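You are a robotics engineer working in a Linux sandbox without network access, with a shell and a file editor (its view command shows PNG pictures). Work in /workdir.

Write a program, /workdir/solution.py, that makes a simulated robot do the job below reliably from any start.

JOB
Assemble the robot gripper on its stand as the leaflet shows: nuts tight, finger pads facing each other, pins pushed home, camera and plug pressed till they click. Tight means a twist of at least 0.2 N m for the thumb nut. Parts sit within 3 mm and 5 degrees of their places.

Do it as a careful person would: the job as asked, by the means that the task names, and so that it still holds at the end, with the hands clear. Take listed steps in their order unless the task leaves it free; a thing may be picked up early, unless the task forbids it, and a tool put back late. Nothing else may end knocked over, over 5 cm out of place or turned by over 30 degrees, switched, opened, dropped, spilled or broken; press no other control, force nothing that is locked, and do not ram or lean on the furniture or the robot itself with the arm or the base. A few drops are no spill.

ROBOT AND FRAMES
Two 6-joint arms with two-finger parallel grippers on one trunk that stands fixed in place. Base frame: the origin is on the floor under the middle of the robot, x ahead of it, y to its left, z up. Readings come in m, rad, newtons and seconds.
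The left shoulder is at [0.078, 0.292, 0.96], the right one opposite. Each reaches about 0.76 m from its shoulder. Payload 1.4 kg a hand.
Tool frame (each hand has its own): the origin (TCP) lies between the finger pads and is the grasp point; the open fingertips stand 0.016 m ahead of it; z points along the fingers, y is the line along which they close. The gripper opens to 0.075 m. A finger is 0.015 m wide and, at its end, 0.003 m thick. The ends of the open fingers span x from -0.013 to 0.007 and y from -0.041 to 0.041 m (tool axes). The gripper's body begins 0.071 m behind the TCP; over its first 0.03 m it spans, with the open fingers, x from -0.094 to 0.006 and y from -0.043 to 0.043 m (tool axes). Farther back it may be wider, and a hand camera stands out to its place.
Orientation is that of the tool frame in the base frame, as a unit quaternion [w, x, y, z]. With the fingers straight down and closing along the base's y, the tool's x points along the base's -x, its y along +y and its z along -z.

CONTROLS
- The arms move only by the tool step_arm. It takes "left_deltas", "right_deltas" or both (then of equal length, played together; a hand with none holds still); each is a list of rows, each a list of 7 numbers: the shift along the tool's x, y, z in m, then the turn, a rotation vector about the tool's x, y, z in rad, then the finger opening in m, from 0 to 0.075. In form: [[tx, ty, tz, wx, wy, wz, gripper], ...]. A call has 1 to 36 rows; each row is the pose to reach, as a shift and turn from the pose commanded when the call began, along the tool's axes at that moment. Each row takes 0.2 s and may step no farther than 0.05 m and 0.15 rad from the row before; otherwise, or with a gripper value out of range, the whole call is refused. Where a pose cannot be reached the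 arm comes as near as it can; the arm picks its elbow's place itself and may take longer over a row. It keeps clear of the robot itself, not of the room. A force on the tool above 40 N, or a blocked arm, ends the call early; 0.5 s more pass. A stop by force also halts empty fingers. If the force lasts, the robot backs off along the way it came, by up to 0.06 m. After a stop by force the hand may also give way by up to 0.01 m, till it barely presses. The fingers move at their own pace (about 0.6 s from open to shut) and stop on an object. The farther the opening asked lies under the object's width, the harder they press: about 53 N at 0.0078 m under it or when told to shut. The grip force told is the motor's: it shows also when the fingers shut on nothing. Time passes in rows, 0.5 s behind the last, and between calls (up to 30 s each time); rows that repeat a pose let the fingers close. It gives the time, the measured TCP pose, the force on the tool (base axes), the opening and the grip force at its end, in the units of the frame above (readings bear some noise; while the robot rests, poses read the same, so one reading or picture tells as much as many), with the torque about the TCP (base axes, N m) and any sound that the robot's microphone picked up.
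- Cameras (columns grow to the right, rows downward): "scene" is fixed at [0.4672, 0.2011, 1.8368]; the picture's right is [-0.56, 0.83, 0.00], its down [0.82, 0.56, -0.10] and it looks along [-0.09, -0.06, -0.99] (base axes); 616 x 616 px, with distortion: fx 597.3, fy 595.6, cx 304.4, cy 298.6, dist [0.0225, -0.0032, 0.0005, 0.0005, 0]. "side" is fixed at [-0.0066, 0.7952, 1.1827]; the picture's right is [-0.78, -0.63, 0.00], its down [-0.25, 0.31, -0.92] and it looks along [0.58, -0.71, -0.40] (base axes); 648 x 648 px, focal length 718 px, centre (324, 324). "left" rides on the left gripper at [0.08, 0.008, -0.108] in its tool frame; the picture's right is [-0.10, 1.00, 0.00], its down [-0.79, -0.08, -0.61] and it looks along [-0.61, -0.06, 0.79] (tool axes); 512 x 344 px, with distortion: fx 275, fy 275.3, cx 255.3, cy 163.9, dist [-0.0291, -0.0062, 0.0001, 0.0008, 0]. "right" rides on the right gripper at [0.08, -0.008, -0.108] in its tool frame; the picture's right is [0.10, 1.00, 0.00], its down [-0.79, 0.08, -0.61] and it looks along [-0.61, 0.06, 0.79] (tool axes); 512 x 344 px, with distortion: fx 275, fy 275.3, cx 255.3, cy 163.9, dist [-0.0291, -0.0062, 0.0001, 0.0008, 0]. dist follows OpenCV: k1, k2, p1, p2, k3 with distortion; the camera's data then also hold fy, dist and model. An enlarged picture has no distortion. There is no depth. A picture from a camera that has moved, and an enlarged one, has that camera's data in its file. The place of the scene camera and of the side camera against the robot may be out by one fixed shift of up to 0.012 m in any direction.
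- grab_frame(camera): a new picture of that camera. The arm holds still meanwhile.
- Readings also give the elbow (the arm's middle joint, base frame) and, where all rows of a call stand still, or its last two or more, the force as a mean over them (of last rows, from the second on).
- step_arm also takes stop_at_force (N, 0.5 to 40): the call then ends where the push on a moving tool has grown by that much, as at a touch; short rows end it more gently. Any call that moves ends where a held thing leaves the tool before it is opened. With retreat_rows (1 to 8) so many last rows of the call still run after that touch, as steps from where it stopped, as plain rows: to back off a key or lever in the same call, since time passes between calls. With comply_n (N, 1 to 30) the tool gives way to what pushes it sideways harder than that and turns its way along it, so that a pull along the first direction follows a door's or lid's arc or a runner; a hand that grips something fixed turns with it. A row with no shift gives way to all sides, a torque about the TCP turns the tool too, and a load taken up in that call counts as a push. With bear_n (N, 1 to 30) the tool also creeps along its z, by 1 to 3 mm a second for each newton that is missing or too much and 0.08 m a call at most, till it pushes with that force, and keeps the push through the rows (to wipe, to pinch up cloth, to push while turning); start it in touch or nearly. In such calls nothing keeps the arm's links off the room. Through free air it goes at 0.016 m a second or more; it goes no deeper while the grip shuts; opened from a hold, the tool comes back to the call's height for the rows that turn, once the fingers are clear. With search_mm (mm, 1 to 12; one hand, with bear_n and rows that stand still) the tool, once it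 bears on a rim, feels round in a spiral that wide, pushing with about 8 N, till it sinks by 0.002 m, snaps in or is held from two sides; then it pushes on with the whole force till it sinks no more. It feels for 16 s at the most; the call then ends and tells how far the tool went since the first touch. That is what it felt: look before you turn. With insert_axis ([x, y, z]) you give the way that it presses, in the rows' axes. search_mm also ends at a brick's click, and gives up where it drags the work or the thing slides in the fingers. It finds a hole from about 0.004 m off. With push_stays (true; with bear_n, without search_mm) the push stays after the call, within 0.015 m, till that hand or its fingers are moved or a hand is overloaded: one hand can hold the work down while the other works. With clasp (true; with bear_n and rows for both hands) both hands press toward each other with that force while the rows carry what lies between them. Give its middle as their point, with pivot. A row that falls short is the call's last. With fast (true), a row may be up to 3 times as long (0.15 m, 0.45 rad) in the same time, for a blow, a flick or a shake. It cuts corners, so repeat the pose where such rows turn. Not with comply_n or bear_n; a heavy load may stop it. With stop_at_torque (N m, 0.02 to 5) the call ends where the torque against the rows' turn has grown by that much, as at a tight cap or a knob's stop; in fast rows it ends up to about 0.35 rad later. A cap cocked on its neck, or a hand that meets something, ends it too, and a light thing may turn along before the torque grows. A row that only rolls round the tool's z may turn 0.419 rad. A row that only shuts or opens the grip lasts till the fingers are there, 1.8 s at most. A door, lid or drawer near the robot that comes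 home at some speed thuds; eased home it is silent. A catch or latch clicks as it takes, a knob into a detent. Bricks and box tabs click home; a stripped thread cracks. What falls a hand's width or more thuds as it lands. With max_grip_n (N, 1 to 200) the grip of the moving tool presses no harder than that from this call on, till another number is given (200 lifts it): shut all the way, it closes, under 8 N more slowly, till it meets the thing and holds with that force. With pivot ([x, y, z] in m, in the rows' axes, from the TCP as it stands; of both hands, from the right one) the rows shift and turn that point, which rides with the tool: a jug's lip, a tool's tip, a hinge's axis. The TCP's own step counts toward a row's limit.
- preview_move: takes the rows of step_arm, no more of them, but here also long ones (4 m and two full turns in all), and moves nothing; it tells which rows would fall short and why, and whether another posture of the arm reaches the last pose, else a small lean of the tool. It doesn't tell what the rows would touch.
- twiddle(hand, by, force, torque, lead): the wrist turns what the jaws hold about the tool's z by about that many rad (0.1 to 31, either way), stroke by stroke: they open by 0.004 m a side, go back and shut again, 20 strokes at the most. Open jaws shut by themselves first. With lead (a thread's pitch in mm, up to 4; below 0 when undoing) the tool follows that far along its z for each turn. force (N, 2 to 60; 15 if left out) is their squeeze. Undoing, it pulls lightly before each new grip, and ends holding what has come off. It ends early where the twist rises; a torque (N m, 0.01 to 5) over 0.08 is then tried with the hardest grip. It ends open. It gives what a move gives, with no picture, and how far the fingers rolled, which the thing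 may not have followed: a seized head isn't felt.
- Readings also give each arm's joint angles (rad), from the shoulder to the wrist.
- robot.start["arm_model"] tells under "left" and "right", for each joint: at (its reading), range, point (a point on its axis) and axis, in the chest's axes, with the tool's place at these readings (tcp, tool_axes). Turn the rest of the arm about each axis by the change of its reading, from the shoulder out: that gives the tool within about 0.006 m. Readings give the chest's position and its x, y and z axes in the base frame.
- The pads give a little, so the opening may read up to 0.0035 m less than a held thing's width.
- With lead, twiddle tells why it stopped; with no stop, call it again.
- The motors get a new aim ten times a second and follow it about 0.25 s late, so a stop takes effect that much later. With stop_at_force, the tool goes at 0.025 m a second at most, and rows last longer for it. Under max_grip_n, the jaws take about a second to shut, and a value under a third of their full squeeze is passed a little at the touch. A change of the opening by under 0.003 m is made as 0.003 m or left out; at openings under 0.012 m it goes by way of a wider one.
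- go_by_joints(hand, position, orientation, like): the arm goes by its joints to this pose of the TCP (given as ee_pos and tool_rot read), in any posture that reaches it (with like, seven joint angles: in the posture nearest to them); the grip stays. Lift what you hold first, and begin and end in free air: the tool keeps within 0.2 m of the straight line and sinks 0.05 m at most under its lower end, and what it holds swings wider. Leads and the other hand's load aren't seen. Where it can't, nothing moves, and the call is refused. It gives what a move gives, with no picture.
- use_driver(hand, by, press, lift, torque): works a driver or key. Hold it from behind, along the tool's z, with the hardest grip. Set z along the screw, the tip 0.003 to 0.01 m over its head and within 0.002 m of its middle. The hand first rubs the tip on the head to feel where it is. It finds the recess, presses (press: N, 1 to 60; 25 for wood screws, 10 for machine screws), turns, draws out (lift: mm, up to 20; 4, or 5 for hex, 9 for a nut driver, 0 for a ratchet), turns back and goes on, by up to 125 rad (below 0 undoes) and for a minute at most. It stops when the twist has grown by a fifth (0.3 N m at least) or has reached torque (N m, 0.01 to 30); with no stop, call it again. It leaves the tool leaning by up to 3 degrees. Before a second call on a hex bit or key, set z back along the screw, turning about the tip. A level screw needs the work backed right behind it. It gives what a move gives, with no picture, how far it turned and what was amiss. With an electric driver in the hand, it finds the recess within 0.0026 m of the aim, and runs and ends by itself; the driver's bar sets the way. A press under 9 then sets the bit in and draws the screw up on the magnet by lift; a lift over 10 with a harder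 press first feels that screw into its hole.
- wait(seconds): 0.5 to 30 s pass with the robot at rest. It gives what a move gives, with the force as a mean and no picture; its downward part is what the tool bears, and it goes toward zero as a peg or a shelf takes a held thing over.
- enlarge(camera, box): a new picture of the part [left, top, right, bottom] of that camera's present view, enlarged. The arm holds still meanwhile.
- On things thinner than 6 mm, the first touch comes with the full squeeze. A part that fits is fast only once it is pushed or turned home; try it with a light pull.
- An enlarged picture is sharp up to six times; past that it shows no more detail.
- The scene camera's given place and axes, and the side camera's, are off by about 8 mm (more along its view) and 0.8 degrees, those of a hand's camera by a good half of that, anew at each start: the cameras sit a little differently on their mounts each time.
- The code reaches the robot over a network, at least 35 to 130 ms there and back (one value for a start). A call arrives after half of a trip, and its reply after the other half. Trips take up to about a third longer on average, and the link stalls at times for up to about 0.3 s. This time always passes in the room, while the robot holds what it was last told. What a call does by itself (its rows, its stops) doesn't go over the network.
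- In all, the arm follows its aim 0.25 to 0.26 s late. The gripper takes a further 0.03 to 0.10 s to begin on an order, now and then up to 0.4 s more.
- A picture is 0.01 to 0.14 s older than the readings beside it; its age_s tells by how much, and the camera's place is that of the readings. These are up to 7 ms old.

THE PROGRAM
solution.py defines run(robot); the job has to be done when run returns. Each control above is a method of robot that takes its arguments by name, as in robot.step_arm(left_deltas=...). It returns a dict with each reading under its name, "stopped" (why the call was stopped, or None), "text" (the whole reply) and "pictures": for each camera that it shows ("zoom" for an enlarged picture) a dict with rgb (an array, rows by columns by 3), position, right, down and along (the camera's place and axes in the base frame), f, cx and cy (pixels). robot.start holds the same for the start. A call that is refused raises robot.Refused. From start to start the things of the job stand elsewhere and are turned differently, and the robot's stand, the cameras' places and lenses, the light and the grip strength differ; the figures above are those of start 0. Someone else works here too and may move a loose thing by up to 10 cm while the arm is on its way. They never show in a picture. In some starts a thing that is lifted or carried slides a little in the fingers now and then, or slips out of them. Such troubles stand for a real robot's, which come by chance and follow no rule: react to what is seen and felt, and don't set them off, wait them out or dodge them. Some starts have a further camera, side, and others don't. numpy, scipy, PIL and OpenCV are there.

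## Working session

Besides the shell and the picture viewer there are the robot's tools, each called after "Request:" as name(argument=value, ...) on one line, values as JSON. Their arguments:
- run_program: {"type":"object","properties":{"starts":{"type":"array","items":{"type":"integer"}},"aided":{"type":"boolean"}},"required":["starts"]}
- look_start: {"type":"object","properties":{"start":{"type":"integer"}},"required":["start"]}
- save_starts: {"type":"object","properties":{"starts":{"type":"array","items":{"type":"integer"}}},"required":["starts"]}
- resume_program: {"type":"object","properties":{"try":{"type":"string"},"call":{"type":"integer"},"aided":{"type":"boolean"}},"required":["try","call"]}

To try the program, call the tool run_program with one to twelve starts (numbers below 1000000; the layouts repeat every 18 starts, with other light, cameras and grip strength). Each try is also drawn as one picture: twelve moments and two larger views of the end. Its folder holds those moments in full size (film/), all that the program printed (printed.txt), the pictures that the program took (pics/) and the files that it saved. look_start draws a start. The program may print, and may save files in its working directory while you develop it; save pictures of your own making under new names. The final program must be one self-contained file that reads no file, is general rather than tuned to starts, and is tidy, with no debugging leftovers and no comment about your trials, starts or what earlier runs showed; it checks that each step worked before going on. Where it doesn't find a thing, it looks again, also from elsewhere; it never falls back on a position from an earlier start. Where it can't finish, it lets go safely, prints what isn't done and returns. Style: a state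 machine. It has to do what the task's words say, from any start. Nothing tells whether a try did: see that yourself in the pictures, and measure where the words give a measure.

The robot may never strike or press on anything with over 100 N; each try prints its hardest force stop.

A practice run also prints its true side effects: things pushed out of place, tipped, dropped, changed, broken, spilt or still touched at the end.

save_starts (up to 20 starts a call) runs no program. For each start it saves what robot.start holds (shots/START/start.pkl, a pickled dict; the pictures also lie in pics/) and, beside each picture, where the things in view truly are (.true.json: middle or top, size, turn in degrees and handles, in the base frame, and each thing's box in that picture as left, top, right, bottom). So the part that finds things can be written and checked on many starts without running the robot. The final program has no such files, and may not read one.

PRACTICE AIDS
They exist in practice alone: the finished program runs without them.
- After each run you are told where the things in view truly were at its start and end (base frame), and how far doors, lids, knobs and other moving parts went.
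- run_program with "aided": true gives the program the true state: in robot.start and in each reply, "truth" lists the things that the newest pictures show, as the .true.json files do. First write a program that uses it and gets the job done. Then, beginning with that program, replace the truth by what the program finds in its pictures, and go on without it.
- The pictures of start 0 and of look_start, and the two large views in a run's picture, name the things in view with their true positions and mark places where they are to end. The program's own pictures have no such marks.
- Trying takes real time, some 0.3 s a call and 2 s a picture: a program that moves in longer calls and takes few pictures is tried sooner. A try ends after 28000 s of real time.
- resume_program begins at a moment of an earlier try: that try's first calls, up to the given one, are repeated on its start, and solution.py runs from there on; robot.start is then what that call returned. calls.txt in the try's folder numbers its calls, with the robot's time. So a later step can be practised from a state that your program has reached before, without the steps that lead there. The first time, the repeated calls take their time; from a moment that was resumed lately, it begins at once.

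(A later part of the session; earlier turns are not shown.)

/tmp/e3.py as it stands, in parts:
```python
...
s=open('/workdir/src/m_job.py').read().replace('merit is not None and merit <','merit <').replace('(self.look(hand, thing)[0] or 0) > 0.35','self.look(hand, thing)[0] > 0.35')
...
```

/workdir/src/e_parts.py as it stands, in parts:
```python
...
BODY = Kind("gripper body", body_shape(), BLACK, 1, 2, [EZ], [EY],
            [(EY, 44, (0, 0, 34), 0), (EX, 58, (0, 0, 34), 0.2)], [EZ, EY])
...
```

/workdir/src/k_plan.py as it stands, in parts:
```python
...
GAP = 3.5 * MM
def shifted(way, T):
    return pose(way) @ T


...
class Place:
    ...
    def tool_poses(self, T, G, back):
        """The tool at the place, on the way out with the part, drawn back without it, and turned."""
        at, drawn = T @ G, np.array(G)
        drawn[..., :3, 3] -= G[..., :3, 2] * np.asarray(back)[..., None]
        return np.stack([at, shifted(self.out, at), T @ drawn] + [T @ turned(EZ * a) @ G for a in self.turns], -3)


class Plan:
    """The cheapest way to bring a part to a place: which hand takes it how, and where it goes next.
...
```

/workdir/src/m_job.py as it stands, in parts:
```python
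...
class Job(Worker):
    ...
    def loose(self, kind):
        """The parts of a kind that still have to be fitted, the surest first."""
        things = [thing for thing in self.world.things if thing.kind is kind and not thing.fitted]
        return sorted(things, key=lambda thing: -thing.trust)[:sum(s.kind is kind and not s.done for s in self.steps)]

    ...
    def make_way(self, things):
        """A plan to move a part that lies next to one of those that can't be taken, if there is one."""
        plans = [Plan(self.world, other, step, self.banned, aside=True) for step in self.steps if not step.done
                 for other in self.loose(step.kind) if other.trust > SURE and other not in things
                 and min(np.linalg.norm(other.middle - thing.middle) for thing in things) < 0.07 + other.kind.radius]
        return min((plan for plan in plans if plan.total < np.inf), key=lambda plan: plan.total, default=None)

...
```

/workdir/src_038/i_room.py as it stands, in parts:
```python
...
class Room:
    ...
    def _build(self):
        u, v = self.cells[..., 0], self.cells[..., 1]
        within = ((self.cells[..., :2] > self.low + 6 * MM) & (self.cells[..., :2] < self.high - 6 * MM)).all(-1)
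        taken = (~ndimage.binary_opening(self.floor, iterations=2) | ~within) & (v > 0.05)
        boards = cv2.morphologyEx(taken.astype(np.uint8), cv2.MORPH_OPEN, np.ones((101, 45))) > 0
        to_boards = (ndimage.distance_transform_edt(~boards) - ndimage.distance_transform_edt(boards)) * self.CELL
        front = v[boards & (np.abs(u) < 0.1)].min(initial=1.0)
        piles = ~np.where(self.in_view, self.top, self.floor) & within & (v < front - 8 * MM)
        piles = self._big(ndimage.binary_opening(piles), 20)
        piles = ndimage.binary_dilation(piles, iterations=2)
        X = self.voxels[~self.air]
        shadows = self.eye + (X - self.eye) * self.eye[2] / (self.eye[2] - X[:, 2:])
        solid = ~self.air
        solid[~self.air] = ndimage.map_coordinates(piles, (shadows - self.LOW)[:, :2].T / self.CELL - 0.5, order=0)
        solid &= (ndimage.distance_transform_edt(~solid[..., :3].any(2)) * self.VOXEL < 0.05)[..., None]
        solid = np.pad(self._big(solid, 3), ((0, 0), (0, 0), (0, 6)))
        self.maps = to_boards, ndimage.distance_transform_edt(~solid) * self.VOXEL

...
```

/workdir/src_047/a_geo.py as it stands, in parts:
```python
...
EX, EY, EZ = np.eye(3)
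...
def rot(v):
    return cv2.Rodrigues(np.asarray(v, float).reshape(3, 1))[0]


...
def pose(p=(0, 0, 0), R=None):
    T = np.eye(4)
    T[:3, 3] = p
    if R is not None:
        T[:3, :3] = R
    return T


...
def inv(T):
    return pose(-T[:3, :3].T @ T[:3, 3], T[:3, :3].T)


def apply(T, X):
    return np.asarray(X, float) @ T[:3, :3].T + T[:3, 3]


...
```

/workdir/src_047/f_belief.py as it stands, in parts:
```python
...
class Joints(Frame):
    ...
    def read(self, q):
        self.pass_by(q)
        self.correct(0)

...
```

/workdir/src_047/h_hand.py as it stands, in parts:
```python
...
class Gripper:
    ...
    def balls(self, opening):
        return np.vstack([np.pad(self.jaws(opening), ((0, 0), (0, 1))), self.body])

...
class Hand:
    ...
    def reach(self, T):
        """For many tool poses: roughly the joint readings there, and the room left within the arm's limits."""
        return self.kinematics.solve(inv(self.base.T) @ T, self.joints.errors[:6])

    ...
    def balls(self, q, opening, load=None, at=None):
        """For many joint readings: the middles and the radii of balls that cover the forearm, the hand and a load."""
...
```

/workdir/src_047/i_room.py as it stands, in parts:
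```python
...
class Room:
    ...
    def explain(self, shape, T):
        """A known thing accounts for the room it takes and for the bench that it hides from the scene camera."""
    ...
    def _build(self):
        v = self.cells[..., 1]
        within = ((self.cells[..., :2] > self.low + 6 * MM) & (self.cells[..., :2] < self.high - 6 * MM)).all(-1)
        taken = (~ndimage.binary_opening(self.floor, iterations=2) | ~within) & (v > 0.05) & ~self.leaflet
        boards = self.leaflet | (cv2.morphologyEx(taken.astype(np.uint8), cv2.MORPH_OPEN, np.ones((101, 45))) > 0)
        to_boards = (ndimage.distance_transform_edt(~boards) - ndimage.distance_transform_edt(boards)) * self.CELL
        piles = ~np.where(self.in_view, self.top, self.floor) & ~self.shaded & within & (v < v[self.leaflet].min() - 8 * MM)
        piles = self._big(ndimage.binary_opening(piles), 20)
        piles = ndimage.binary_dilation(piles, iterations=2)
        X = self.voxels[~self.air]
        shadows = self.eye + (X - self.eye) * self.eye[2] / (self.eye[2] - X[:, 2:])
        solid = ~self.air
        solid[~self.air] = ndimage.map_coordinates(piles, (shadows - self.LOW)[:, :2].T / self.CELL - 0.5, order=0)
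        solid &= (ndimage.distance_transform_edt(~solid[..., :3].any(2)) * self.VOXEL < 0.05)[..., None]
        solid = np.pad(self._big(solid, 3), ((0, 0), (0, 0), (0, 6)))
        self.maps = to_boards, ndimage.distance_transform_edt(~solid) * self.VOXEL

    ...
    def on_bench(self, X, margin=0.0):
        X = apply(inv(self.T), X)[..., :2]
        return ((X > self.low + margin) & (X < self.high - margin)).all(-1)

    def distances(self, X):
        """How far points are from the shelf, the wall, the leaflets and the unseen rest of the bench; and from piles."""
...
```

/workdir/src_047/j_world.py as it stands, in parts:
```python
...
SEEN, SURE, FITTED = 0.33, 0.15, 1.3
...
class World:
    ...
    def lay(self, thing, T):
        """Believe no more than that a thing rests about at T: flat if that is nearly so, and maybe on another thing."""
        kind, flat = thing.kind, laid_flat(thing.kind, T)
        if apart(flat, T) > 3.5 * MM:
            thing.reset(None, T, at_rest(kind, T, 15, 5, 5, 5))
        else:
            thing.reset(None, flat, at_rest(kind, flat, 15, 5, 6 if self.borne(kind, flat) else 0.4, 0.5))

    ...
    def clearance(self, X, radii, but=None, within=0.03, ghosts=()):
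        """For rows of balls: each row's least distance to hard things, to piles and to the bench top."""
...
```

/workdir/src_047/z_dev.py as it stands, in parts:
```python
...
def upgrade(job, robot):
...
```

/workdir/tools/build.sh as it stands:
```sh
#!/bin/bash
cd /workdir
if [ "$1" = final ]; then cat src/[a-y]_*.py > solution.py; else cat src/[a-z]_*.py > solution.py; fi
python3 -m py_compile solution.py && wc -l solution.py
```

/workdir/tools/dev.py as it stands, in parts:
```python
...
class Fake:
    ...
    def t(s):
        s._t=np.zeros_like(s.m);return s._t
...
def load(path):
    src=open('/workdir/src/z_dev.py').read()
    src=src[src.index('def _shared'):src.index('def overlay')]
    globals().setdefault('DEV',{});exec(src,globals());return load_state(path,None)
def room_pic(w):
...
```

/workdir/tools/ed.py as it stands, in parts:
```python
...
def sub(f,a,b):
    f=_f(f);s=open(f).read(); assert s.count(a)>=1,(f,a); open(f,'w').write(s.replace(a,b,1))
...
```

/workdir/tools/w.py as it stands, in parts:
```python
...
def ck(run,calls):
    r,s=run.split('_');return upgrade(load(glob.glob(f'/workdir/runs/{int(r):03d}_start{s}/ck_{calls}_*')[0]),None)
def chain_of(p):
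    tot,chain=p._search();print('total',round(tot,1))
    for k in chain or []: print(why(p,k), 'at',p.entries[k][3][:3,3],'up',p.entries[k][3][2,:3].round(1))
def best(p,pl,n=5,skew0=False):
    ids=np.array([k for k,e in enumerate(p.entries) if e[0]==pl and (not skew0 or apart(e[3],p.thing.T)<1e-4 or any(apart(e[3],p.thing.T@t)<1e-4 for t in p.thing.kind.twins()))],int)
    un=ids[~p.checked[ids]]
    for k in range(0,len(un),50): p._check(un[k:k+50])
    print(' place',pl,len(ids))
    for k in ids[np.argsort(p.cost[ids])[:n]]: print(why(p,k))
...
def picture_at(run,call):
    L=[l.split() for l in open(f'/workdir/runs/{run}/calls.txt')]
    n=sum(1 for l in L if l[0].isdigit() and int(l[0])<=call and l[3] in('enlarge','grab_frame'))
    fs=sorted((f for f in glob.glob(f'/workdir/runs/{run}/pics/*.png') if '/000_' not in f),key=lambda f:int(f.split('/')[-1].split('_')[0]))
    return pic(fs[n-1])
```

```bash
cd /workdir; ls runs/048_start170/film; ls runs/048_start170/pics | tail -8; cat src/j_world.py
```

```text
00_0s.png
01_12s.png
02_31s.png
03_56s.png
04_94s.png
05_115s.png
06_133s.png
07_157s.png
08_188s.png
09_228s.png
10_271s.png
11_314s.png
623_zoom.json
623_zoom.png
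624_zoom.json
624_zoom.png
625_zoom.json
625_zoom.png
626_zoom.json
626_zoom.png


# ---------------------------------------------------------------- seeing and keeping clear

SEEN, SURE, FITTED = 0.33, 0.15, 1.3


class Thing(Frame):
    """A part or a fixture. `trust` adds up how well the pictures bore it out."""

    def __init__(self, belief, kind, T):
        super().__init__(belief, None, T, spread(0.05, 0.05))
        self.kind, self.shape = kind, kind.shape
        self.fitted, self.trust = False, 0.0
        self.settled = self.explained = np.zeros(3)

    @property
    def middle(self):
        return apply(self.T, self.kind.middle)

    @property
    def rise(self):
        """How high the thing that bears it is; 0 on the bench."""
        height = apply(self.T, self.shape.cloud)[:, 2].min() - BENCH
        return height * (height > 4 * MM)

    def align(self, T):
        """Of the poses that look the same, take the one nearest to T. Returns the turn that this took."""
        D = inv(self.T) @ T
        turn, step = math.atan2(D[1, 0] - D[0, 1], D[0, 0] + D[1, 1]), 2 * math.pi / (self.kind.spin or 360)
        twin = turned(EZ * round(turn / step) * step)
        self.shift_by(twin)
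        return twin


def in_jaws(local, size):
    """The covariance of a held thing's pose, which the jaws fix only along the line in which they close."""
    A = adjoint(inv(local))
    return A @ spread([size, 0.25, size], [0.3, 1.2 * size, 0.3]) @ A.T


class Ghost:
    """The room that a part is going to take."""

    def __init__(self, kind, T):
        self.kind, self.shape, self.T, self.middle = kind, kind.shape, T, apply(T, kind.middle)


class Eye:
    """A camera. It keeps a few of its pictures until an arm moves."""

    def __init__(self, robot, name, frame, hand=None):
        self.robot, self.name, self.frame, self.hand = robot, name, frame, hand
        self.lens = Picture(robot.start["pictures"][name])
        self.table = self.lens.table
        self.kept, self.kept_at = [], None

    def box_round(self, uv):
        """The part of the view to enlarge so as to show some pixels; None if that is about the whole."""
        size = self.lens.size
        low, high = uv.min(0).clip(0, size), uv.max(0).clip(0, size)
        share = max(((high - low + 12) / size).max(), 1 / 6)
        if share > 0.8:
            return None
        low = ((low + high - share * size) / 2).clip(0, size * (1 - share))
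        return [int(v) for v in (*low, *np.minimum(low + share * size + 1, size))]

    def shoot(self, box):
        reply = self.robot.enlarge(camera=self.name, box=box) if box else self.robot.grab_frame(camera=self.name)
        picture = Picture(reply["pictures"]["zoom" if box else self.name])
        if self.hand:
            self.hand.read(picture.told @ inv(self.hand.mount))
        self.kept = self.kept[:1] + self.kept[1:][-3:] + [picture]
        return picture


class World:
    """What the robot knows, and its ways to learn more."""

    def __init__(self, robot):
        self.belief = Belief()
        self.hands = [Hand(robot, name, self.belief) for name in ("left", "right")]
        self.eyes = {hand: Eye(robot, hand.name, hand.camera, hand) for hand in self.hands}
        told = Picture(robot.start["pictures"]["scene"]).told
        self.scene = Eye(robot, "scene", Frame(self.belief, None, told, spread([9, 9, 15], 0.8)))
        self.things, self.stand, self.room = [], None, None

    def blockers(self, eye, but=None):
        """The solids that may hide something from an eye, in its frame."""
        into = inv(eye.frame.T)
        solids = [solid for thing in self.things if thing is not but for solid in moved(thing.shape.solids, into @ thing.T)]
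        if eye.hand:
            return solids + moved(GRIPPER.solids(eye.hand.opening)[3:], into @ eye.hand.tool.T)
        return solids + [solid for hand in self.hands for solid in moved(hand.solids(), into)]

    def picture(self, eye, X=None, margin=0.0):
        """A picture of the whole view, or one enlarged round the points X with a margin (m)."""
        moves = sum(hand.moves for hand in self.hands)
        if eye.kept_at != moves:
            eye.kept, eye.kept_at = [], moves
        box, C = None, eye.lens.ray(np.array([(0, 0), eye.lens.size - 1]))
        if X is not None:
            C = apply(inv(eye.frame.T), X)
            C = np.vstack([C + margin * np.array([1, 1, 0]), C - margin * np.array([1, 1, 0])])
            C = C[C[:, 2] > 0.02]
            uv = eye.lens.pixels(C)
            if not eye.lens.inside(uv).any():
                return None
            box, C = eye.box_round(uv), C[eye.lens.inside(uv)]
        wanted = eye.lens.f * (eye.lens.size[0] / (box[2] - box[0]) if box else 1)
        for picture in eye.kept:
            if picture.f > 0.7 * wanted and picture.inside(picture.pixels(C), -1).all():
                return picture
        picture = eye.shoot(box)
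        self._tint(eye, picture)
        return picture

    def _tint(self, eye, picture):
        """Read the bench top's tints where it should show."""
        camera = eye.frame.T
        uv = np.stack(np.meshgrid(*[np.linspace(5, n - 6, 26) for n in picture.size]), -1).reshape(-1, 2)
        spots = on_plane(picture, camera, uv, BENCH)
        X = apply(inv(camera), spots)
        bare = self.room.seen_bare(spots) if self.room else np.linalg.norm(spots[:, :2] - [0.45, 0], axis=1) < 0.35
        picture.table = eye.table
        picture.read_table(uv[bare][~hidden(X[bare], np.zeros(3), self.blockers(eye), None, 3 * MM)])
        eye.table = picture.table

    def fit(self, eye, frame, shape, blockers):
        """Fit a shape where it is believed to be, in a picture enlarged to suit."""
        margin = 3 * math.sqrt(np.linalg.eigvalsh(frame.doubt(eye.frame)[:3, :3])[-1]) + 3 * MM
        picture = self.picture(eye, apply(frame.T, shape.rows[::5, :3]), margin)
        if picture is None:
            return None
        return Fit(picture, shape, frame.seen_from(eye.frame)[0], frame.doubt(eye.frame), blockers)

    def _hiding(self, eye, thing):
        """The solids in front of a thing, or None if too little of it can show."""
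        M = thing.seen_from(eye.frame)[0]
        blockers = in_the_way(self.blockers(eye, thing), apply(M, thing.kind.middle), thing.kind.radius + 0.02)
        sight = Sight(eye.lens, thing.shape, M, blockers, 0.5)
        return blockers if len(sight.X) * sight.length > 0.8 * thing.kind.radius else None

    def take_bearings(self, eye):
        """Place a hand's camera roughly by where the things show in its whole view."""
        picture = self.picture(eye)
        for thing in sorted(self.things, key=lambda t: -t.kind.radius * (1 + (t.kind is BRACKET))):
            blockers = self._hiding(eye, thing)
            if blockers is not None:
                fit = Fit(picture, thing.shape, thing.seen_from(eye.frame)[0], thing.doubt(eye.frame), blockers)
                if fit.merit > 0.3 and fit.sight.framed > 0.6:
                    self.belief.learn(thing, eye.frame, fit.M, *fit.place_only())

    def watch(self, eye, thing):
        """Look at a thing and learn from it. Returns how well it showed (0 to 1), or nan if it can't show there."""
        blockers = self._hiding(eye, thing)
        fit = None if blockers is None else self.fit(eye, thing, thing.shape, blockers)
        if fit is None or not fit.shown:
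            return math.nan
        if eye.hand and thing is not eye.hand.held and fit.merit < 0.4:
            slack = spread(1.2, 0.1)
            wider = Fit(fit.picture, thing.shape, thing.seen_from(eye.frame)[0], thing.doubt(eye.frame) + slack, blockers)
            if wider.merit > max(fit.merit + 0.17, 0.38):
                log('wider', f'{fit.merit:.2f} {wider.merit:.2f}', off(fit.M, wider.M))
                eye.hand.play.loosen(slack)
                fit = wider
        if fit.surprise > 25 and fit.merit > 0.35 and not thing.fitted and not thing.parent:
            thing.loosen(at_rest(thing.kind, thing.T, 4, 4, 1, 1))
            fit = self.fit(eye, thing, thing.shape, blockers)
        merit = fit.merit if fit.surprise < 30 else 0.0
        if merit > 0.35:
            self.belief.learn(thing, eye.frame, fit.M, fit.H, fit.g)
        thing.trust += (merit - 0.42) * min(fit.shown / (3 * thing.kind.radius), 1) * (1 if eye.hand else 0.3)
        thing.trust = min(thing.trust, FITTED) if thing.fitted else thing.trust
        return merit

    def examine(self, eye, thing):
        """Watch a loose thing, after trying whether it lies, or sits in the jaws, otherwise than believed."""
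        kind, blockers = thing.kind, self._hiding(eye, thing)
        picture = None if blockers is None else self.picture(eye, apply(thing.T, thing.shape.cloud), 0.012)
        if picture is None:
            return math.nan
        if thing is eye.hand.held:
            thing.loosen(in_jaws(thing.local, 0.3))
        fit = Fit(picture, thing.shape, thing.seen_from(eye.frame)[0], thing.doubt(eye.frame), blockers)
        merit = fit.merit * (fit.surprise < 30)
        rival = None
        if thing is not eye.hand.held:
            lean = min(self.clearance(apply(thing.T, thing.shape.cloud)[None], 0.0, thing)[:2]) < 0.01
            rival = hunt(picture, eye.frame.T, kind, thing.middle, 15, self.blockers(eye, thing), True, thing.rise, lean)
            if rival and rival.merit > max(merit + 0.07, 0.35) and self.vacant(kind, eye.frame.T @ rival.M, thing):
                self.lay(thing, eye.frame.T @ rival.M)
        else:
            starts = [pose(way * 7 * MM) @ thing.local for way in (EX, -EX, EZ, -EZ)]
            starts += [turned(EY * turn * DEG, EZ * 0.008) @ thing.local for turn in range(-20, 21, 4) if merit < 0.42]
            fits = [Fit(picture, thing.shape, inv(eye.frame.local) @ local, in_jaws(local, 3), blockers) for local in starts]
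            rival = max(fits, key=lambda entry: entry.merit * entry.shown * (1 - 10 * apart(entry.M, fit.M)))
            if rival.merit > max(merit + 0.1, 0.35) and rival.merit * rival.shown > 1.2 * merit * fit.shown + 5 * MM:
                thing.loosen(in_jaws(thing.local, 5))
                self.belief.learn(thing, eye.frame, rival.M, rival.H, rival.g)
        log('examine', kind.name, f'{fit.merit:.2f} sur {fit.surprise:.0f}', rival and f'{rival.merit:.2f} {off(fit.M, rival.M)}')
        merit = self.watch(eye, thing)
        if kind is NUT and merit > 0.25 and self._upturned(eye, thing, picture, blockers):
            lift = apply(thing.T, thing.shape.cloud)[:, 2].min() - apply(thing.T @ OVER, thing.shape.cloud)[:, 2].min()
            if thing.parent:
                thing.shift_by(OVER)
            else:
                self.lay(thing, pose(EZ * lift) @ thing.T @ OVER)
            return self.watch(eye, thing)
        return merit

    @staticmethod
    def _upturned(eye, nut, picture, blockers):
        """Whether the ring of a nut's collar tells that the other end shows than is believed."""
        M = nut.seen_from(eye.frame)[0]
        facing = -unit(apply(M, NUT.middle)) @ M[:3, 2]
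        ring = Fit(picture, COLLAR, M if facing > 0 else M @ OVER, spread([0.5, 0.5, 0.8], 0.5), blockers)
        log('ring', round(facing, 2), round(ring.support, 2), round(ring.shown / MM))
        return abs(facing) > 0.6 and ring.shown > 0.04 and (ring.support > 0.42) == (facing > 0)

    def watch_jaws(self, hand):
        """The jaws' outline tells how the camera sits on the hand."""
        eye, outline = self.eyes[hand], GRIPPER.outline(hand.opening)
        fit = self.fit(eye, hand.tool, outline, [])
        if fit and fit.support < 0.75:
            M, S = hand.tool.seen_from(eye.frame)[0], hand.tool.doubt(eye.frame)
            depth = S[:, 2] / math.sqrt(S[2, 2])
            begins = [Fit(fit.picture, outline, nudge(M, k * depth), S - 0.9 * np.outer(depth, depth)).M for k in range(-3, 4)]
            fit = max((Fit(fit.picture, outline, M, S, begin=begin) for begin in begins), key=lambda entry: entry.support)
        if fit and fit.support > 0.62 and fit.surprise < 50:
            self.belief.learn(hand.tool, hand.camera, fit.M, fit.H, fit.g)

    def candidates(self, eye, kinds, count, near=None, thorough=False, rise=0.0, but=None):
        """Resting things of some kinds that an eye sees and that are not known yet: (merit, kind, pose), best first."""
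        whole, camera, found = self.picture(eye), eye.frame.T, []
        blockers = self.blockers(eye, but)

        def region(X):
            reach = np.min([np.linalg.norm((X - hand.kinematics.foot)[..., :2], axis=-1) for hand in self.hands], 0)
            return ((reach < 0.78) & (self.room.on_bench(X, 0.002) if self.room else X[..., 0] > 0.25)
                    & (near is None or np.linalg.norm((X - near)[..., :2], axis=-1) < 0.16))

        for kind in kinds:
            reach = max(0.6 * kind.radius, 0.015)
            spots = likely_spots(whole, camera, kind, region, rise)
            spots = spots[~hidden(apply(inv(camera), spots), np.zeros(3), blockers, None, 0.0)]
            if self.room and len(spots):
                spots = spots[self.room.distances(spots)[0] > -0.025]
            for spot in spots[:count]:
                picture = self.picture(eye, spot[None], 1.2 * kind.radius + reach)
                fit = picture and hunt(picture, camera, kind, spot, reach / MM, blockers, thorough, rise, thorough)
                if (fit and fit.merit > SEEN and fit.shown > 1.2 * kind.radius
                        and (not rise or self.borne(kind, camera @ fit.M))):
                    found.append((fit.merit * math.sqrt(fit.sight.framed), kind, camera @ fit.M))
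        found.sort(key=lambda entry: -entry[0])
        best = []
        for merit, kind, T in found:
            if self.vacant(kind, T, but, -np.inf) and not any(overlap(kind, T, other, U) for _, other, U in best):
                best.append((merit, kind, T))
        return best

    def vacant(self, kind, T, but, trust=SURE):
        """Whether a thing would take up no room of another that is trusted so far."""
        return not any(overlap(kind, T, other.kind, other.T) for other in self.things
                       if other is not but and (other.fitted or other.trust > trust))

    def borne(self, kind, T):
        """Whether a thing would touch a bigger one with its foot."""
        X = apply(T, kind.shape.cloud)
        foot = X[X[:, 2] < X[:, 2].min() + 2 * MM]
        return any(other.shape.distance(apply(inv(other.T), foot)).min() < 3 * MM + 0.1 * (foot[0, 2] - BENCH)
                   for other in self.things if other.kind.radius > 0.9 * kind.radius and other.kind is not kind)

    def lay(self, thing, T):
        """Believe no more than that a thing rests about at T: flat if that is nearly so, and maybe on another thing."""
        kind, flat = thing.kind, laid_flat(thing.kind, T)
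        if apart(flat, T) > 3.5 * MM:
            thing.reset(None, T, at_rest(kind, T, 15, 5, 5, 5))
        else:
            thing.reset(None, flat, at_rest(kind, flat, 15, 5, 6 if self.borne(kind, flat) else 0.4, 0.5))

    def add(self, eye, kind, T):
        """Take note of a new find, which is not trusted yet."""
        thing = Thing(self.belief, kind, T)
        self.lay(thing, T)
        self.things.append(thing)
        self.watch(eye, thing)
        thing.trust = min(thing.trust, 0.1)

    def clearance(self, X, radii, but=None, within=0.03, ghosts=()):
        """For rows of balls: each row's least distance to hard things, to piles and to the bench top."""
        flat = X.reshape(-1, 3)
        hard, piles = self.room.distances(flat)
        hard = np.minimum(hard, to_trunk(flat))
        low, high = flat.min(0) - 0.09, flat.max(0) + 0.09
        reach = np.broadcast_to(radii, X.shape[:-1]).ravel() + within
        for thing in (*self.things, *ghosts):
            middle, radius = thing.middle, thing.kind.radius
            if thing is not but and (middle + radius > low).all() and (middle - radius < high).all():
                near = np.flatnonzero(((flat - middle) ** 2).sum(1) < (radius + reach) ** 2)
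                hard[near] = np.minimum(hard[near], thing.shape.distance(apply(inv(thing.T), flat[near])))
        return [(d.reshape(X.shape[:-1]) - radii).min(-1) for d in (hard, piles, flat[:, 2] - BENCH)]


def to_trunk(X):
    """How far points are from the slab that carries the arms and from the arms' feet."""
    x, y, z = X[:, 0], np.abs(X[:, 1]), X[:, 2]
    slab = np.maximum(np.maximum(x - 0.16, y - 0.45), z - 0.89)
    return np.minimum(slab, np.maximum(np.hypot(x - 0.06, y - 0.3) - 0.06, z - 0.99))


def overlap(kind, T, other, U):
    """Whether two things would take up the same room."""
    if kind.radius > other.radius:
        kind, T, other, U = other, U, kind, T
    X = apply(inv(U) @ T, kind.middle + 0.7 * (kind.shape.cloud - kind.middle))
    return (other.shape.distance(X) < 0).mean() > 0.1
```

```bash
cd /workdir; export OMP_NUM_THREADS=1; cat > /tmp/a.py <<'E'
exec(open('/workdir/tools/w.py').read())
from PIL import Image
job=ck('48_170',375);w=job.world
im=room_pic(w)
print(type(im))
a=Image.open('/workdir/runs/048_start170/film/11_314s.png');print(a.size)
p=picture_at('048_start170',373)
Image.fromarray(p.rgb.astype(np.uint8) if p.rgb.max()>2 else (p.rgb*255).astype(np.uint8)).save('/workdir/v/b.png')
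E
python3 /tmp/a.py; grep -n "def room_pic" -A25 tools/dev.py; sed -n 370,378p runs/048_start170/calls.txt | cut -c1-150
```

```text
<class 'numpy.ndarray'>
(640, 400)
51:def room_pic(w):
52-    r=w.room;r._build();tb,tp=r.maps;low,high=r.low,r.high
53-    h=((tp[:,:,:r.air.shape[2]]==0)*np.arange(1,r.air.shape[2]+1)).max(2)
54-    h=cv2.resize(h.astype(np.uint8),r.floor.shape[::-1],interpolation=cv2.INTER_NEAREST)
55-    im=np.zeros(r.floor.shape+(3,),np.uint8);im[r.floor]=(60,110,70);im[tb<=0]=(200,200,200)
56-    im[h>0]=cv2.applyColorMap((h*9).astype(np.uint8),cv2.COLORMAP_JET)[...,::-1][h>0]
57-    f=lambda X:((X[...,:2]-r.LOW[:2])/r.CELL).astype(int)
58-    for t in w.things:
59-        a=f(apply(inv(r.T)@t.T,t.shape.cloud)).clip(0,np.array(im.shape[:2])-1);im[a[:,0],a[:,1]]=(255,255,0) if t.trust>0.1 else (255,0,255)
60-    a,b=f(low),f(high);cv2.rectangle(im,(int(a[1]),int(a[0])),(int(b[1]),int(b[0])),(255,255,255))
61-    return np.ascontiguousarray(im.transpose(1,0,2)[::-1])
62-def why(p,k):
63-    place,hand,grasp,T=p.entries[k][:4];w=p.world;h=w.hands[hand];g=p.grasps
64-    poses=p.places[place].tool_poses(T,g.pose[grasp],g.back[grasp]);q,room=h.reach(poses)
65-    X,r=h.balls(q,g.width[grasp]+2*GAP,at=poses);c=w.clearance(X,r,p.thing)
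66-    flat=X.reshape(-1,3);R=np.tile(r,len(X));who=[((t.shape.distance(apply(inv(t.T),flat))-R).min(),t.kind.name) for t in w.things if t is not p.thing]+[((w.room.distances(flat)[0]-R).min(),'room')]
67-    return f'   pl{place} {h.name} cost {p.cost[k]:.1f} g {g.cost[grasp]:.1f} z {poses[0,:3,2].round(2)} room {room.min():.2f} hard {c[0].min()*1e3:.1f} {min(who)[1]} pile {c[1].min()*1e3:.1f} top {c[2].min()*1e3:.1f}'
68-def why_all(p):
69-    for pl in (0,1):
70-        ids=np.array([k for k,e in enumerate(p.entries) if e[0]==pl],int)
71-        if len(ids):
72-            un=ids[~p.checked[ids]]
73-            for k in range(0,len(un),50): p._check(un[k:k+50])
74-            print('  n',len(ids),'ok',(p.cost[ids]<20).sum(),why(p,ids[p.cost[ids].argmin()]))
75-        else: print('  none',pl)
370 212.6 s enlarge
371 212.7 s enlarge
372 212.8 s enlarge
373 216.7 s step_arm
374 216.8 s grab_frame
375 216.9 s enlarge
376 217.4 s enlarge
377 217.5 s enlarge
378 217.6 s enlarge
```

View /workdir/runs/048_start170/film/11_314s.png

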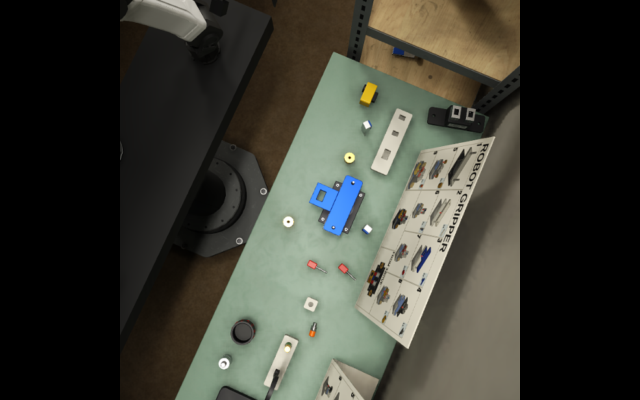

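```bash
cd /workdir; export OMP_NUM_THREADS=1; cat > /tmp/a.py <<'E'
exec(open('/workdir/tools/w.py').read())
from PIL import Image
job=ck('48_170',375);w=job.world
im=room_pic(w)
p=picture_at('048_start170',374)
rgb=p.rgb.astype(np.uint8) if p.rgb.max()>2 else (p.rgb*255).astype(np.uint8)
rgb=cv2.resize(rgb,None,fx=2,fy=2)
rgb=((rgb/255.)**0.6*255).astype(np.uint8)
im=cv2.resize(im,None,fx=1024/im.shape[1],fy=1024/im.shape[1])
Image.fromarray(np.vstack([rgb,im])).save('/workdir/v/b.png')
b=job.loose(BODY)[0]
print(apply(inv(w.room.T),b.middle))
step=[s for s in job.steps if not s.done][0]
p=Plan(w,b,step,job.banned)
best(p,0,0)
ids=np.array([k for k,e in enumerate(p.entries) if e[0]==0]);
out=[]
for k in ids:
    place,hand,grasp,T=p.entries[k][:4];h=w.hands[hand];g=p.grasps
    poses=p.places[place].tool_poses(T,g.pose[grasp],g.back[grasp]);q,room=h.reach(poses)
    X,r=h.balls(q,g.width[grasp]+2*GAP,at=poses)
    d=w.room.distances(X.reshape(-1,3))[0]-np.tile(r,len(X))
    j=d.argmin(); out.append((d.min(),k,apply(inv(w.room.T),X.reshape(-1,3)[j]).round(3),r[j%len(r)],j//len(r),g.width[grasp],poses[0,:3,2].round(2),poses[0,:3,0].round(2)))
out.sort(key=lambda e:-e[0])
for o in out[:40:2]: print(o)
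E
python3 /tmp/a.py
```

```text
[-0.319  0.175  0.033]
 place 0 316
(np.float64(-0.004), np.int64(150), array([-0.363,  0.156,  0.14 ]), np.float64(0.0), np.int64(0), np.float64(0.044), array([ 0.58,  0.51, -0.64]), array([-0.48, -0.42, -0.77]))
(np.float64(-0.004), np.int64(176), array([-0.363,  0.156,  0.14 ]), np.float64(0.0), np.int64(0), np.float64(0.044), array([ 0.58,  0.51, -0.64]), array([-0.48, -0.42, -0.77]))
(np.float64(-0.004), np.int64(236), array([-0.194,  0.152,  0.131]), np.float64(0.012), np.int64(2), np.float64(0.044), array([ 0.46,  0.62, -0.64]), array([-0.39, -0.51, -0.77]))
(np.float64(-0.004), np.int64(256), array([-0.194,  0.152,  0.131]), np.float64(0.012), np.int64(2), np.float64(0.044), array([ 0.46,  0.62, -0.64]), array([-0.39, -0.51, -0.77]))
(np.float64(-0.006), np.int64(90), array([-0.366,  0.166,  0.14 ]), np.float64(0.0), np.int64(0), np.float64(0.044), array([ 0.67,  0.38, -0.64]), array([-0.56, -0.31, -0.77]))
(np.float64(-0.006), np.int64(152), array([-0.365,  0.158,  0.138]), np.float64(0.0), np.int64(0), np.float64(0.044), array([ 0.58,  0.51, -0.64]), array([-0.48, -0.42, -0.77]))
(np.float64(-0.006), np.int64(238), array([-0.195,  0.154,  0.13 ]), np.float64(0.012), np.int64(2), np.float64(0.044), array([ 0.46,  0.62, -0.64]), array([-0.39, -0.51, -0.77]))
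(np.float64(-0.008), np.int64(0), array([-0.367,  0.179,  0.14 ]), np.float64(0.0), np.int64(0), np.float64(0.044), array([ 0.75,  0.18, -0.64]), array([-0.62, -0.14, -0.77]))
(np.float64(-0.008), np.int64(2), array([-0.367,  0.182,  0.138]), np.float64(0.0), np.int64(0), np.float64(0.044), array([ 0.75,  0.18, -0.64]), array([-0.62, -0.14, -0.77]))
(np.float64(-0.008), np.int64(16), array([-0.367,  0.18 ,  0.139]), np.float64(0.0), np.int64(0), np.float64(0.044), array([ 0.75,  0.18, -0.64]), array([-0.62, -0.14, -0.77]))
(np.float64(-0.008), np.int64(30), array([-0.367,  0.172,  0.14 ]), np.float64(0.0), np.int64(0), np.float64(0.044), array([ 0.71,  0.28, -0.64]), array([-0.6 , -0.23, -0.77]))
(np.float64(-0.008), np.int64(32), array([-0.368,  0.175,  0.138]), np.float64(0.0), np.int64(0), np.float64(0.044), array([ 0.71,  0.28, -0.64]), array([-0.6 , -0.23, -0.77]))
(np.float64(-0.008), np.int64(46), array([-0.367,  0.173,  0.139]), np.float64(0.0), np.int64(0), np.float64(0.044), array([ 0.71,  0.28, -0.64]), array([-0.6 , -0.23, -0.77]))
(np.float64(-0.008), np.int64(91), array([-0.367,  0.167,  0.139]), np.float64(0.0), np.int64(0), np.float64(0.044), array([ 0.67,  0.38, -0.64]), array([-0.56, -0.31, -0.77]))
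(np.float64(-0.008), np.int64(106), array([-0.367,  0.167,  0.139]), np.float64(0.0), np.int64(0), np.float64(0.044), array([ 0.67,  0.38, -0.64]), array([-0.56, -0.31, -0.77]))
(np.float64(-0.008), np.int64(153), array([-0.366,  0.16 ,  0.136]), np.float64(0.0), np.int64(0), np.float64(0.044), array([ 0.58,  0.51, -0.64]), array([-0.48, -0.42, -0.77]))
(np.float64(-0.008), np.int64(179), array([-0.366,  0.16 ,  0.136]), np.float64(0.0), np.int64(0), np.float64(0.044), array([ 0.58,  0.51, -0.64]), array([-0.48, -0.42, -0.77]))
(np.float64(-0.008), np.int64(239), array([-0.197,  0.155,  0.128]), np.float64(0.012), np.int64(2), np.float64(0.044), array([ 0.46,  0.62, -0.64]), array([-0.39, -0.51, -0.77]))
(np.float64(-0.01), np.int64(3), array([-0.368,  0.171,  0.149]), np.float64(0.0), np.int64(0), np.float64(0.044), array([ 0.75,  0.18, -0.64]), array([-0.62, -0.14, -0.77]))
(np.float64(-0.01), np.int64(18), array([-0.368,  0.171,  0.149]), np.float64(0.0), np.int64(0), np.float64(0.044), array([ 0.75,  0.18, -0.64]), array([-0.62, -0.14, -0.77]))
```

View /workdir/v/b.png

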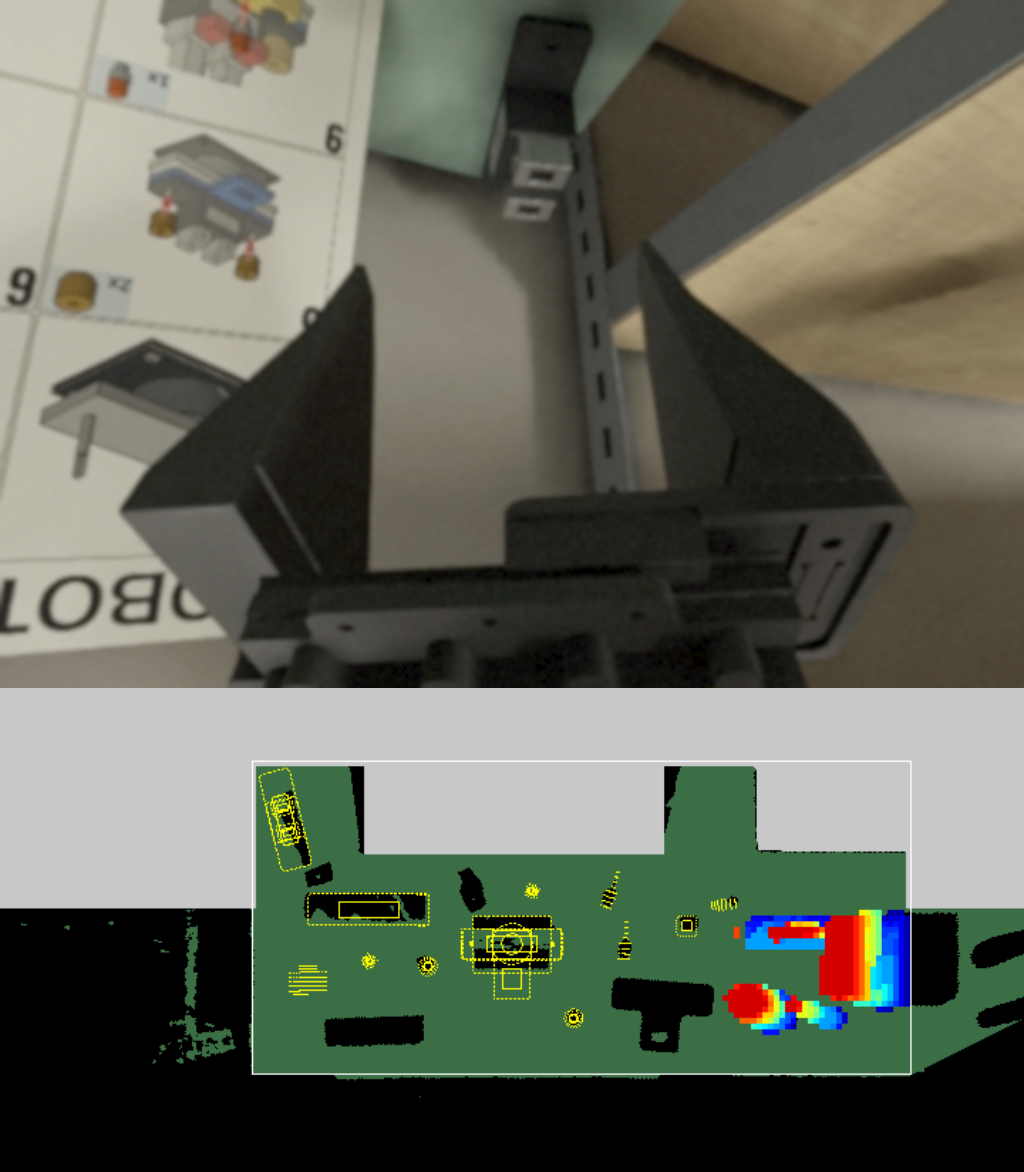

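```bash
cd /workdir; cat tools/landed.py; cat tools/ed.py; python3 tools/st.py 48 | cut -c1-200
```

```text
# plans for parts that have landed anywhere: landed.py KIND n [seed]
exec(open('/workdir/tools/w.py').read())
names=sys.argv[1].split(',');n=int(sys.argv[2]);rng=np.random.default_rng(int(sys.argv[3]) if len(sys.argv)>3 else 0)
runs=sorted(d for d in glob.glob('/workdir/runs/043_start*'))
UP={'+z':EZ,'-z':-EZ,'+y':EY,'-y':-EY,'+x':EX,'-x':-EX}
def states(d,kind):
    fs=sorted(glob.glob(d+'/ck_*choose*'),key=lambda f:int(f.split('ck_')[1].split('_')[0]))
    ok=[]
    for f in fs:
        job=upgrade(load(f),None);todo=[s for s in job.steps if not s.done]
        if todo and todo[0].kind is kind: ok.append(job)
    return ok
for name in names:
    name,*only=name.split(':')
    kind=globals()[name];res={}
    for i in range(n):
        d=runs[rng.integers(len(runs))];ok=states(d,kind);job=ok[rng.integers(len(ok))];w=job.world
        [w.room.explain(t.shape,t.T) for t in w.things if t.trust>SURE]
        thing=job.loose(kind)[0];todo=[s for s in job.steps if not s.done and s.kind is kind]
        for lab,up in [(next((l for l,u in UP.items() if u@up>0.999),str(up.round(1))),up) for up in kind.rests+kind.rare_rests]:
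            if not any((up==u).all() for u in kind.rests+kind.rare_rests) or only and lab not in only: continue
            for _ in range(200):
                spot=apply(w.stand.T,[rng.uniform(-.22,.22),rng.uniform(-.16,.08),0]);T=kind.resting(up,rng.uniform(0,6.3),spot)
                X=apply(T,kind.shape.cloud)
                if w.room.on_bench(X,0.003).all() and min(w.clearance(X[None],0.0,thing)[:2])>0.001: break
            else: continue
            w.lay(thing,T);t0=time.time()
            p=min((Plan(w,thing,s) for s in todo),key=lambda p:p.total)
            tag=f'{p.total:.0f}/{time.time()-t0:.0f}s' + ('' if p.total==np.inf or p.final else '*')
            if p.total==np.inf:
                job.banned=[];tag+='(way)' if job.make_way([thing]) else f"[{d.split('start')[1]} {apply(inv(w.stand.T),thing.middle)[:2].round(2)}]"
            res.setdefault(lab,[]).append(tag)
    for lab in res: print(name,lab,' '.join(res[lab]),flush=True)
def _f(f): return '/workdir/src/'+f+('' if f.endswith('.py') else '.py')
def sub(f,a,b):
    f=_f(f);s=open(f).read(); assert s.count(a)>=1,(f,a); open(f,'w').write(s.replace(a,b,1))
def between(f,a,b,new):
    f=_f(f);s=open(f).read(); i=s.index(a); j=s.index(b,i) if b else len(s); open(f,'w').write(s[:i]+new+s[j:])
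048_start162 SURVEY | 304 fing l5~ | 389 plat l2 p1 z1.3 | 491 brac l3 p1 z1.0 | 575 body l0 p1 z1.5 | 728 nut l1 p1 s36 z1.0 | 1319 nut r3 p1 s34 z1.0 | 1828 fing l0 p2 z-0.0 | 1943 fing l14 p1 z-0.5

048_start163 SURVEY FIND334 | 391 nut r7~ | 517 came l20~ !the wrist camera has shifted in the jaws RECOVER | 715 plat l3 p1 z1.0 | 822 brac r2 !the camera bracket has left the hand RECOVER FIND904 | 

048_start164 SURVEY FIND261 | 340 came l23~ !the wrist camera has left the hand RECOVER FIND414 | 516 came r10~ !the wrist camera has left the hand RECOVER FIND617 | 766 came l29~ | 909 plat r2 p1 z1.

048_start165 SURVEY | 291 plat r7 !the spacer plate has left the hand RECOVER FIND365 | 478 plat r3 | 534 plat l12~ | 614 plat l5 p1 z0.8 | 768 brac r4 !the camera bracket has left the hand RECOVER FI

048_start166 SURVEY FIND298 | 1232 came l21~ !the wrist camera has left the hand RECOVER FIND1348 | 1426 came l8~ | 1507 plug r10~ | 1601 plat l2 !the spacer plate has shifted in the jaws RECOVER p1 z

048_start167 SURVEY | 325 nut l7~ | 444 pin l9~ !the lock pin has left the hand RECOVER FIND504 | 565 came l19~ | 706 plat l2 p1 z1.3 | 810 brac l9~ !the camera bracket has left the hand RECOVER FIND8

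048_start168 SURVEY | 339 fing l5~ FIND409 | 488 plat r2 "thud !the spacer plate has left the hand RECOVER FIND545 | 595 plat r2 p1 z0.7 | 717 brac r2 !the camera bracket has left the hand RECOVER FIN

048_start169 SURVEY FIND318 | 431 came l16~ | 511 plat l2 p1 z1.0 | 592 brac r11~ | 700 brac l3 p2 z0.7 | 825 body l0 p1 z1.0 | 971 nut l3 !the thumb nut has left the hand RECOVER FIND1044 | 1119 nut 

048_start170 SURVEY | 321 came l13~ !the wrist camera has left the hand RECOVER FIND386 | 444 plat l2 p1 z1.8 | 532 brac l2 p1 z0.3 | 646 body l0 BACK_OFF | 704 body l34 FINISH1256 

048_start171 SURVEY | 261 plat l10~ | 391 nut r20~ FIND431 | 505 fing r4~ | 645 plat r2 !the spacer plate has left the hand RECOVER FIND733 | 833 body l5~ FIND929 FIND1112 FIND1326 | 1452 body l5~ !th

048_start172 SURVEY | 334 plat l2 p1 z1.2 | 419 brac r2 p2 z0.5 | 495 body l0 p1 z1.2 | 640 nut l2 p1 s33 z0.8 | 1246 nut r2 !the thumb nut has left the hand RECOVER FIND1311 | 1349 nut r2 p1 s37 z0.8

048_start173 SURVEY | 304 plat l2 p1 z1.4 | 400 brac l5 p1 z-0.3 | 481 body l0 p1 z1.0 | 591 nut l3 "thud !the thumb nut has left the hand RECOVER FIND661 | 1192 nut l7 p1 s32 !the thumb nut has left 
```

```bash
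cd /workdir; export OMP_NUM_THREADS=1; cp -r src src_048; cat > tools/shoved.py <<'E'
# plans for parts that someone has moved by up to 10 cm: shoved.py KIND n [seed]
exec(open('/workdir/tools/w.py').read())
names=sys.argv[1].split(',');n=int(sys.argv[2]);rng=np.random.default_rng(int(sys.argv[3]) if len(sys.argv)>3 else 0)
runs=sorted(d for d in glob.glob('/workdir/runs/04[0-3]_start*'))
def states(d,kind):
    fs=sorted(glob.glob(d+'/ck_*choose*'),key=lambda f:int(f.split('ck_')[1].split('_')[0]))
    for f in fs:
        job=upgrade(load(f),None);todo=[s for s in job.steps if not s.done]
        if todo and todo[0].kind is kind: return job
for name in names:
    kind=globals()[name];res=[]
    for i in range(n):
        d=runs[rng.integers(len(runs))];job=states(d,kind)
        if job is None or not job.loose(kind): continue
        w=job.world
        [w.room.explain(t.shape,t.T) for t in w.things if t.trust>SURE]
        L=job.loose(kind);thing=L[rng.integers(len(L))];todo=[s for s in job.steps if not s.done and s.kind is kind]
        if thing.rise: continue
        T0=thing.T
        for rep in range(3):
            for _ in range(200):
                T=shifted(rot(EZ*rng.uniform(0,6.3))@EX*rng.uniform(.03,.1),T0)
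                X=apply(T,kind.shape.cloud)
                if w.room.on_bench(X,0.003).all() and min(w.clearance(X[None],0.0,thing)[:2])>0.003: break
            else: continue
            w.lay(thing,T);t0=time.time()
            p=min((Plan(w,thing,s) for s in todo),key=lambda p:p.total)
            tag=f'{p.total:.0f}' + ('' if p.total==np.inf or p.final else '*')
            if p.total>30:
                job.banned=[];tag+=('(way)' if p.total==np.inf and job.make_way([thing]) else '')+f"[{d.split('runs/')[1]} {apply(inv(w.room.T),thing.middle)[:2].round(2)}]"
                pickle.dump((d,name,T),open(f'/tmp/shove_{name}_{i}_{rep}.pkl','wb'))
            res.append(tag)
    print(name,' '.join(res),flush=True)
E
python3 - <<'E'
exec(open('/workdir/tools/ed.py').read())
sub('i_room',"""        boards = self.leaflet | (cv2.morphologyEx(taken.astype(np.uint8), cv2.MORPH_OPEN, np.ones((101, 45))) > 0)
""","""        boards = cv2.morphologyEx(taken.astype(np.uint8), cv2.MORPH_OPEN, np.ones((101, 45))) > 0
        boards = self.leaflet | boards & (u > self.low[0] + 0.02)
""")
sub('i_room',"        v = self.cells[..., 1]\n        within","        u, v = self.cells[..., 0], self.cells[..., 1]\n        within")
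E
tools/build.sh; cat > /tmp/a.py <<'E'
exec(open('/workdir/tools/w.py').read())
job=ck('48_170',375);w=job.world;w.room.maps=None
b=job.loose(BODY)[0]
step=[s for s in job.steps if not s.done][0]
p=Plan(w,b,step,job.banned);chain_of(p)
E
python3 /tmp/a.py; time python3 tools/shoved.py BODY,SPACER,BRACKET 14
```

```text
2982 solution.py
total 0.4
   pl0 left cost 0.2 g 0.0 z [ 0.63  0.15 -0.76] room 0.37 hard 10.2 room pile 141.0 top 20.3 at [0.66 0.44 0.72] up [0. 0. 1.]
   pl1 left cost 0.2 g 0.0 z [-0.   -0.64 -0.77] room 0.32 hard 20.0 camera bracket pile 141.0 top 84.2 at [0.483 0.122 0.784] up [0. 0. 1.]
BODY 0 0 0 0 0 0 0 0 0 0 0 0 0 0 0 2 1 3 0 1 0 1 1 1 0 0 0 1 1 5
SPACER 11* 23* 11* 2 2 3 3 4 10* 2 2 2 2 2 2 2 2 2 4 4 3 2 3 2
BRACKET 2 2 2 2 5 2 2 2 2 2 2 2 6 9* 6 11 13* 14* 2 2 10* 2 2 2 14* 15* 15* 7 7 6 2 2 2
real	0m39.601s
user	0m37.072s
sys	0m0.828s
```

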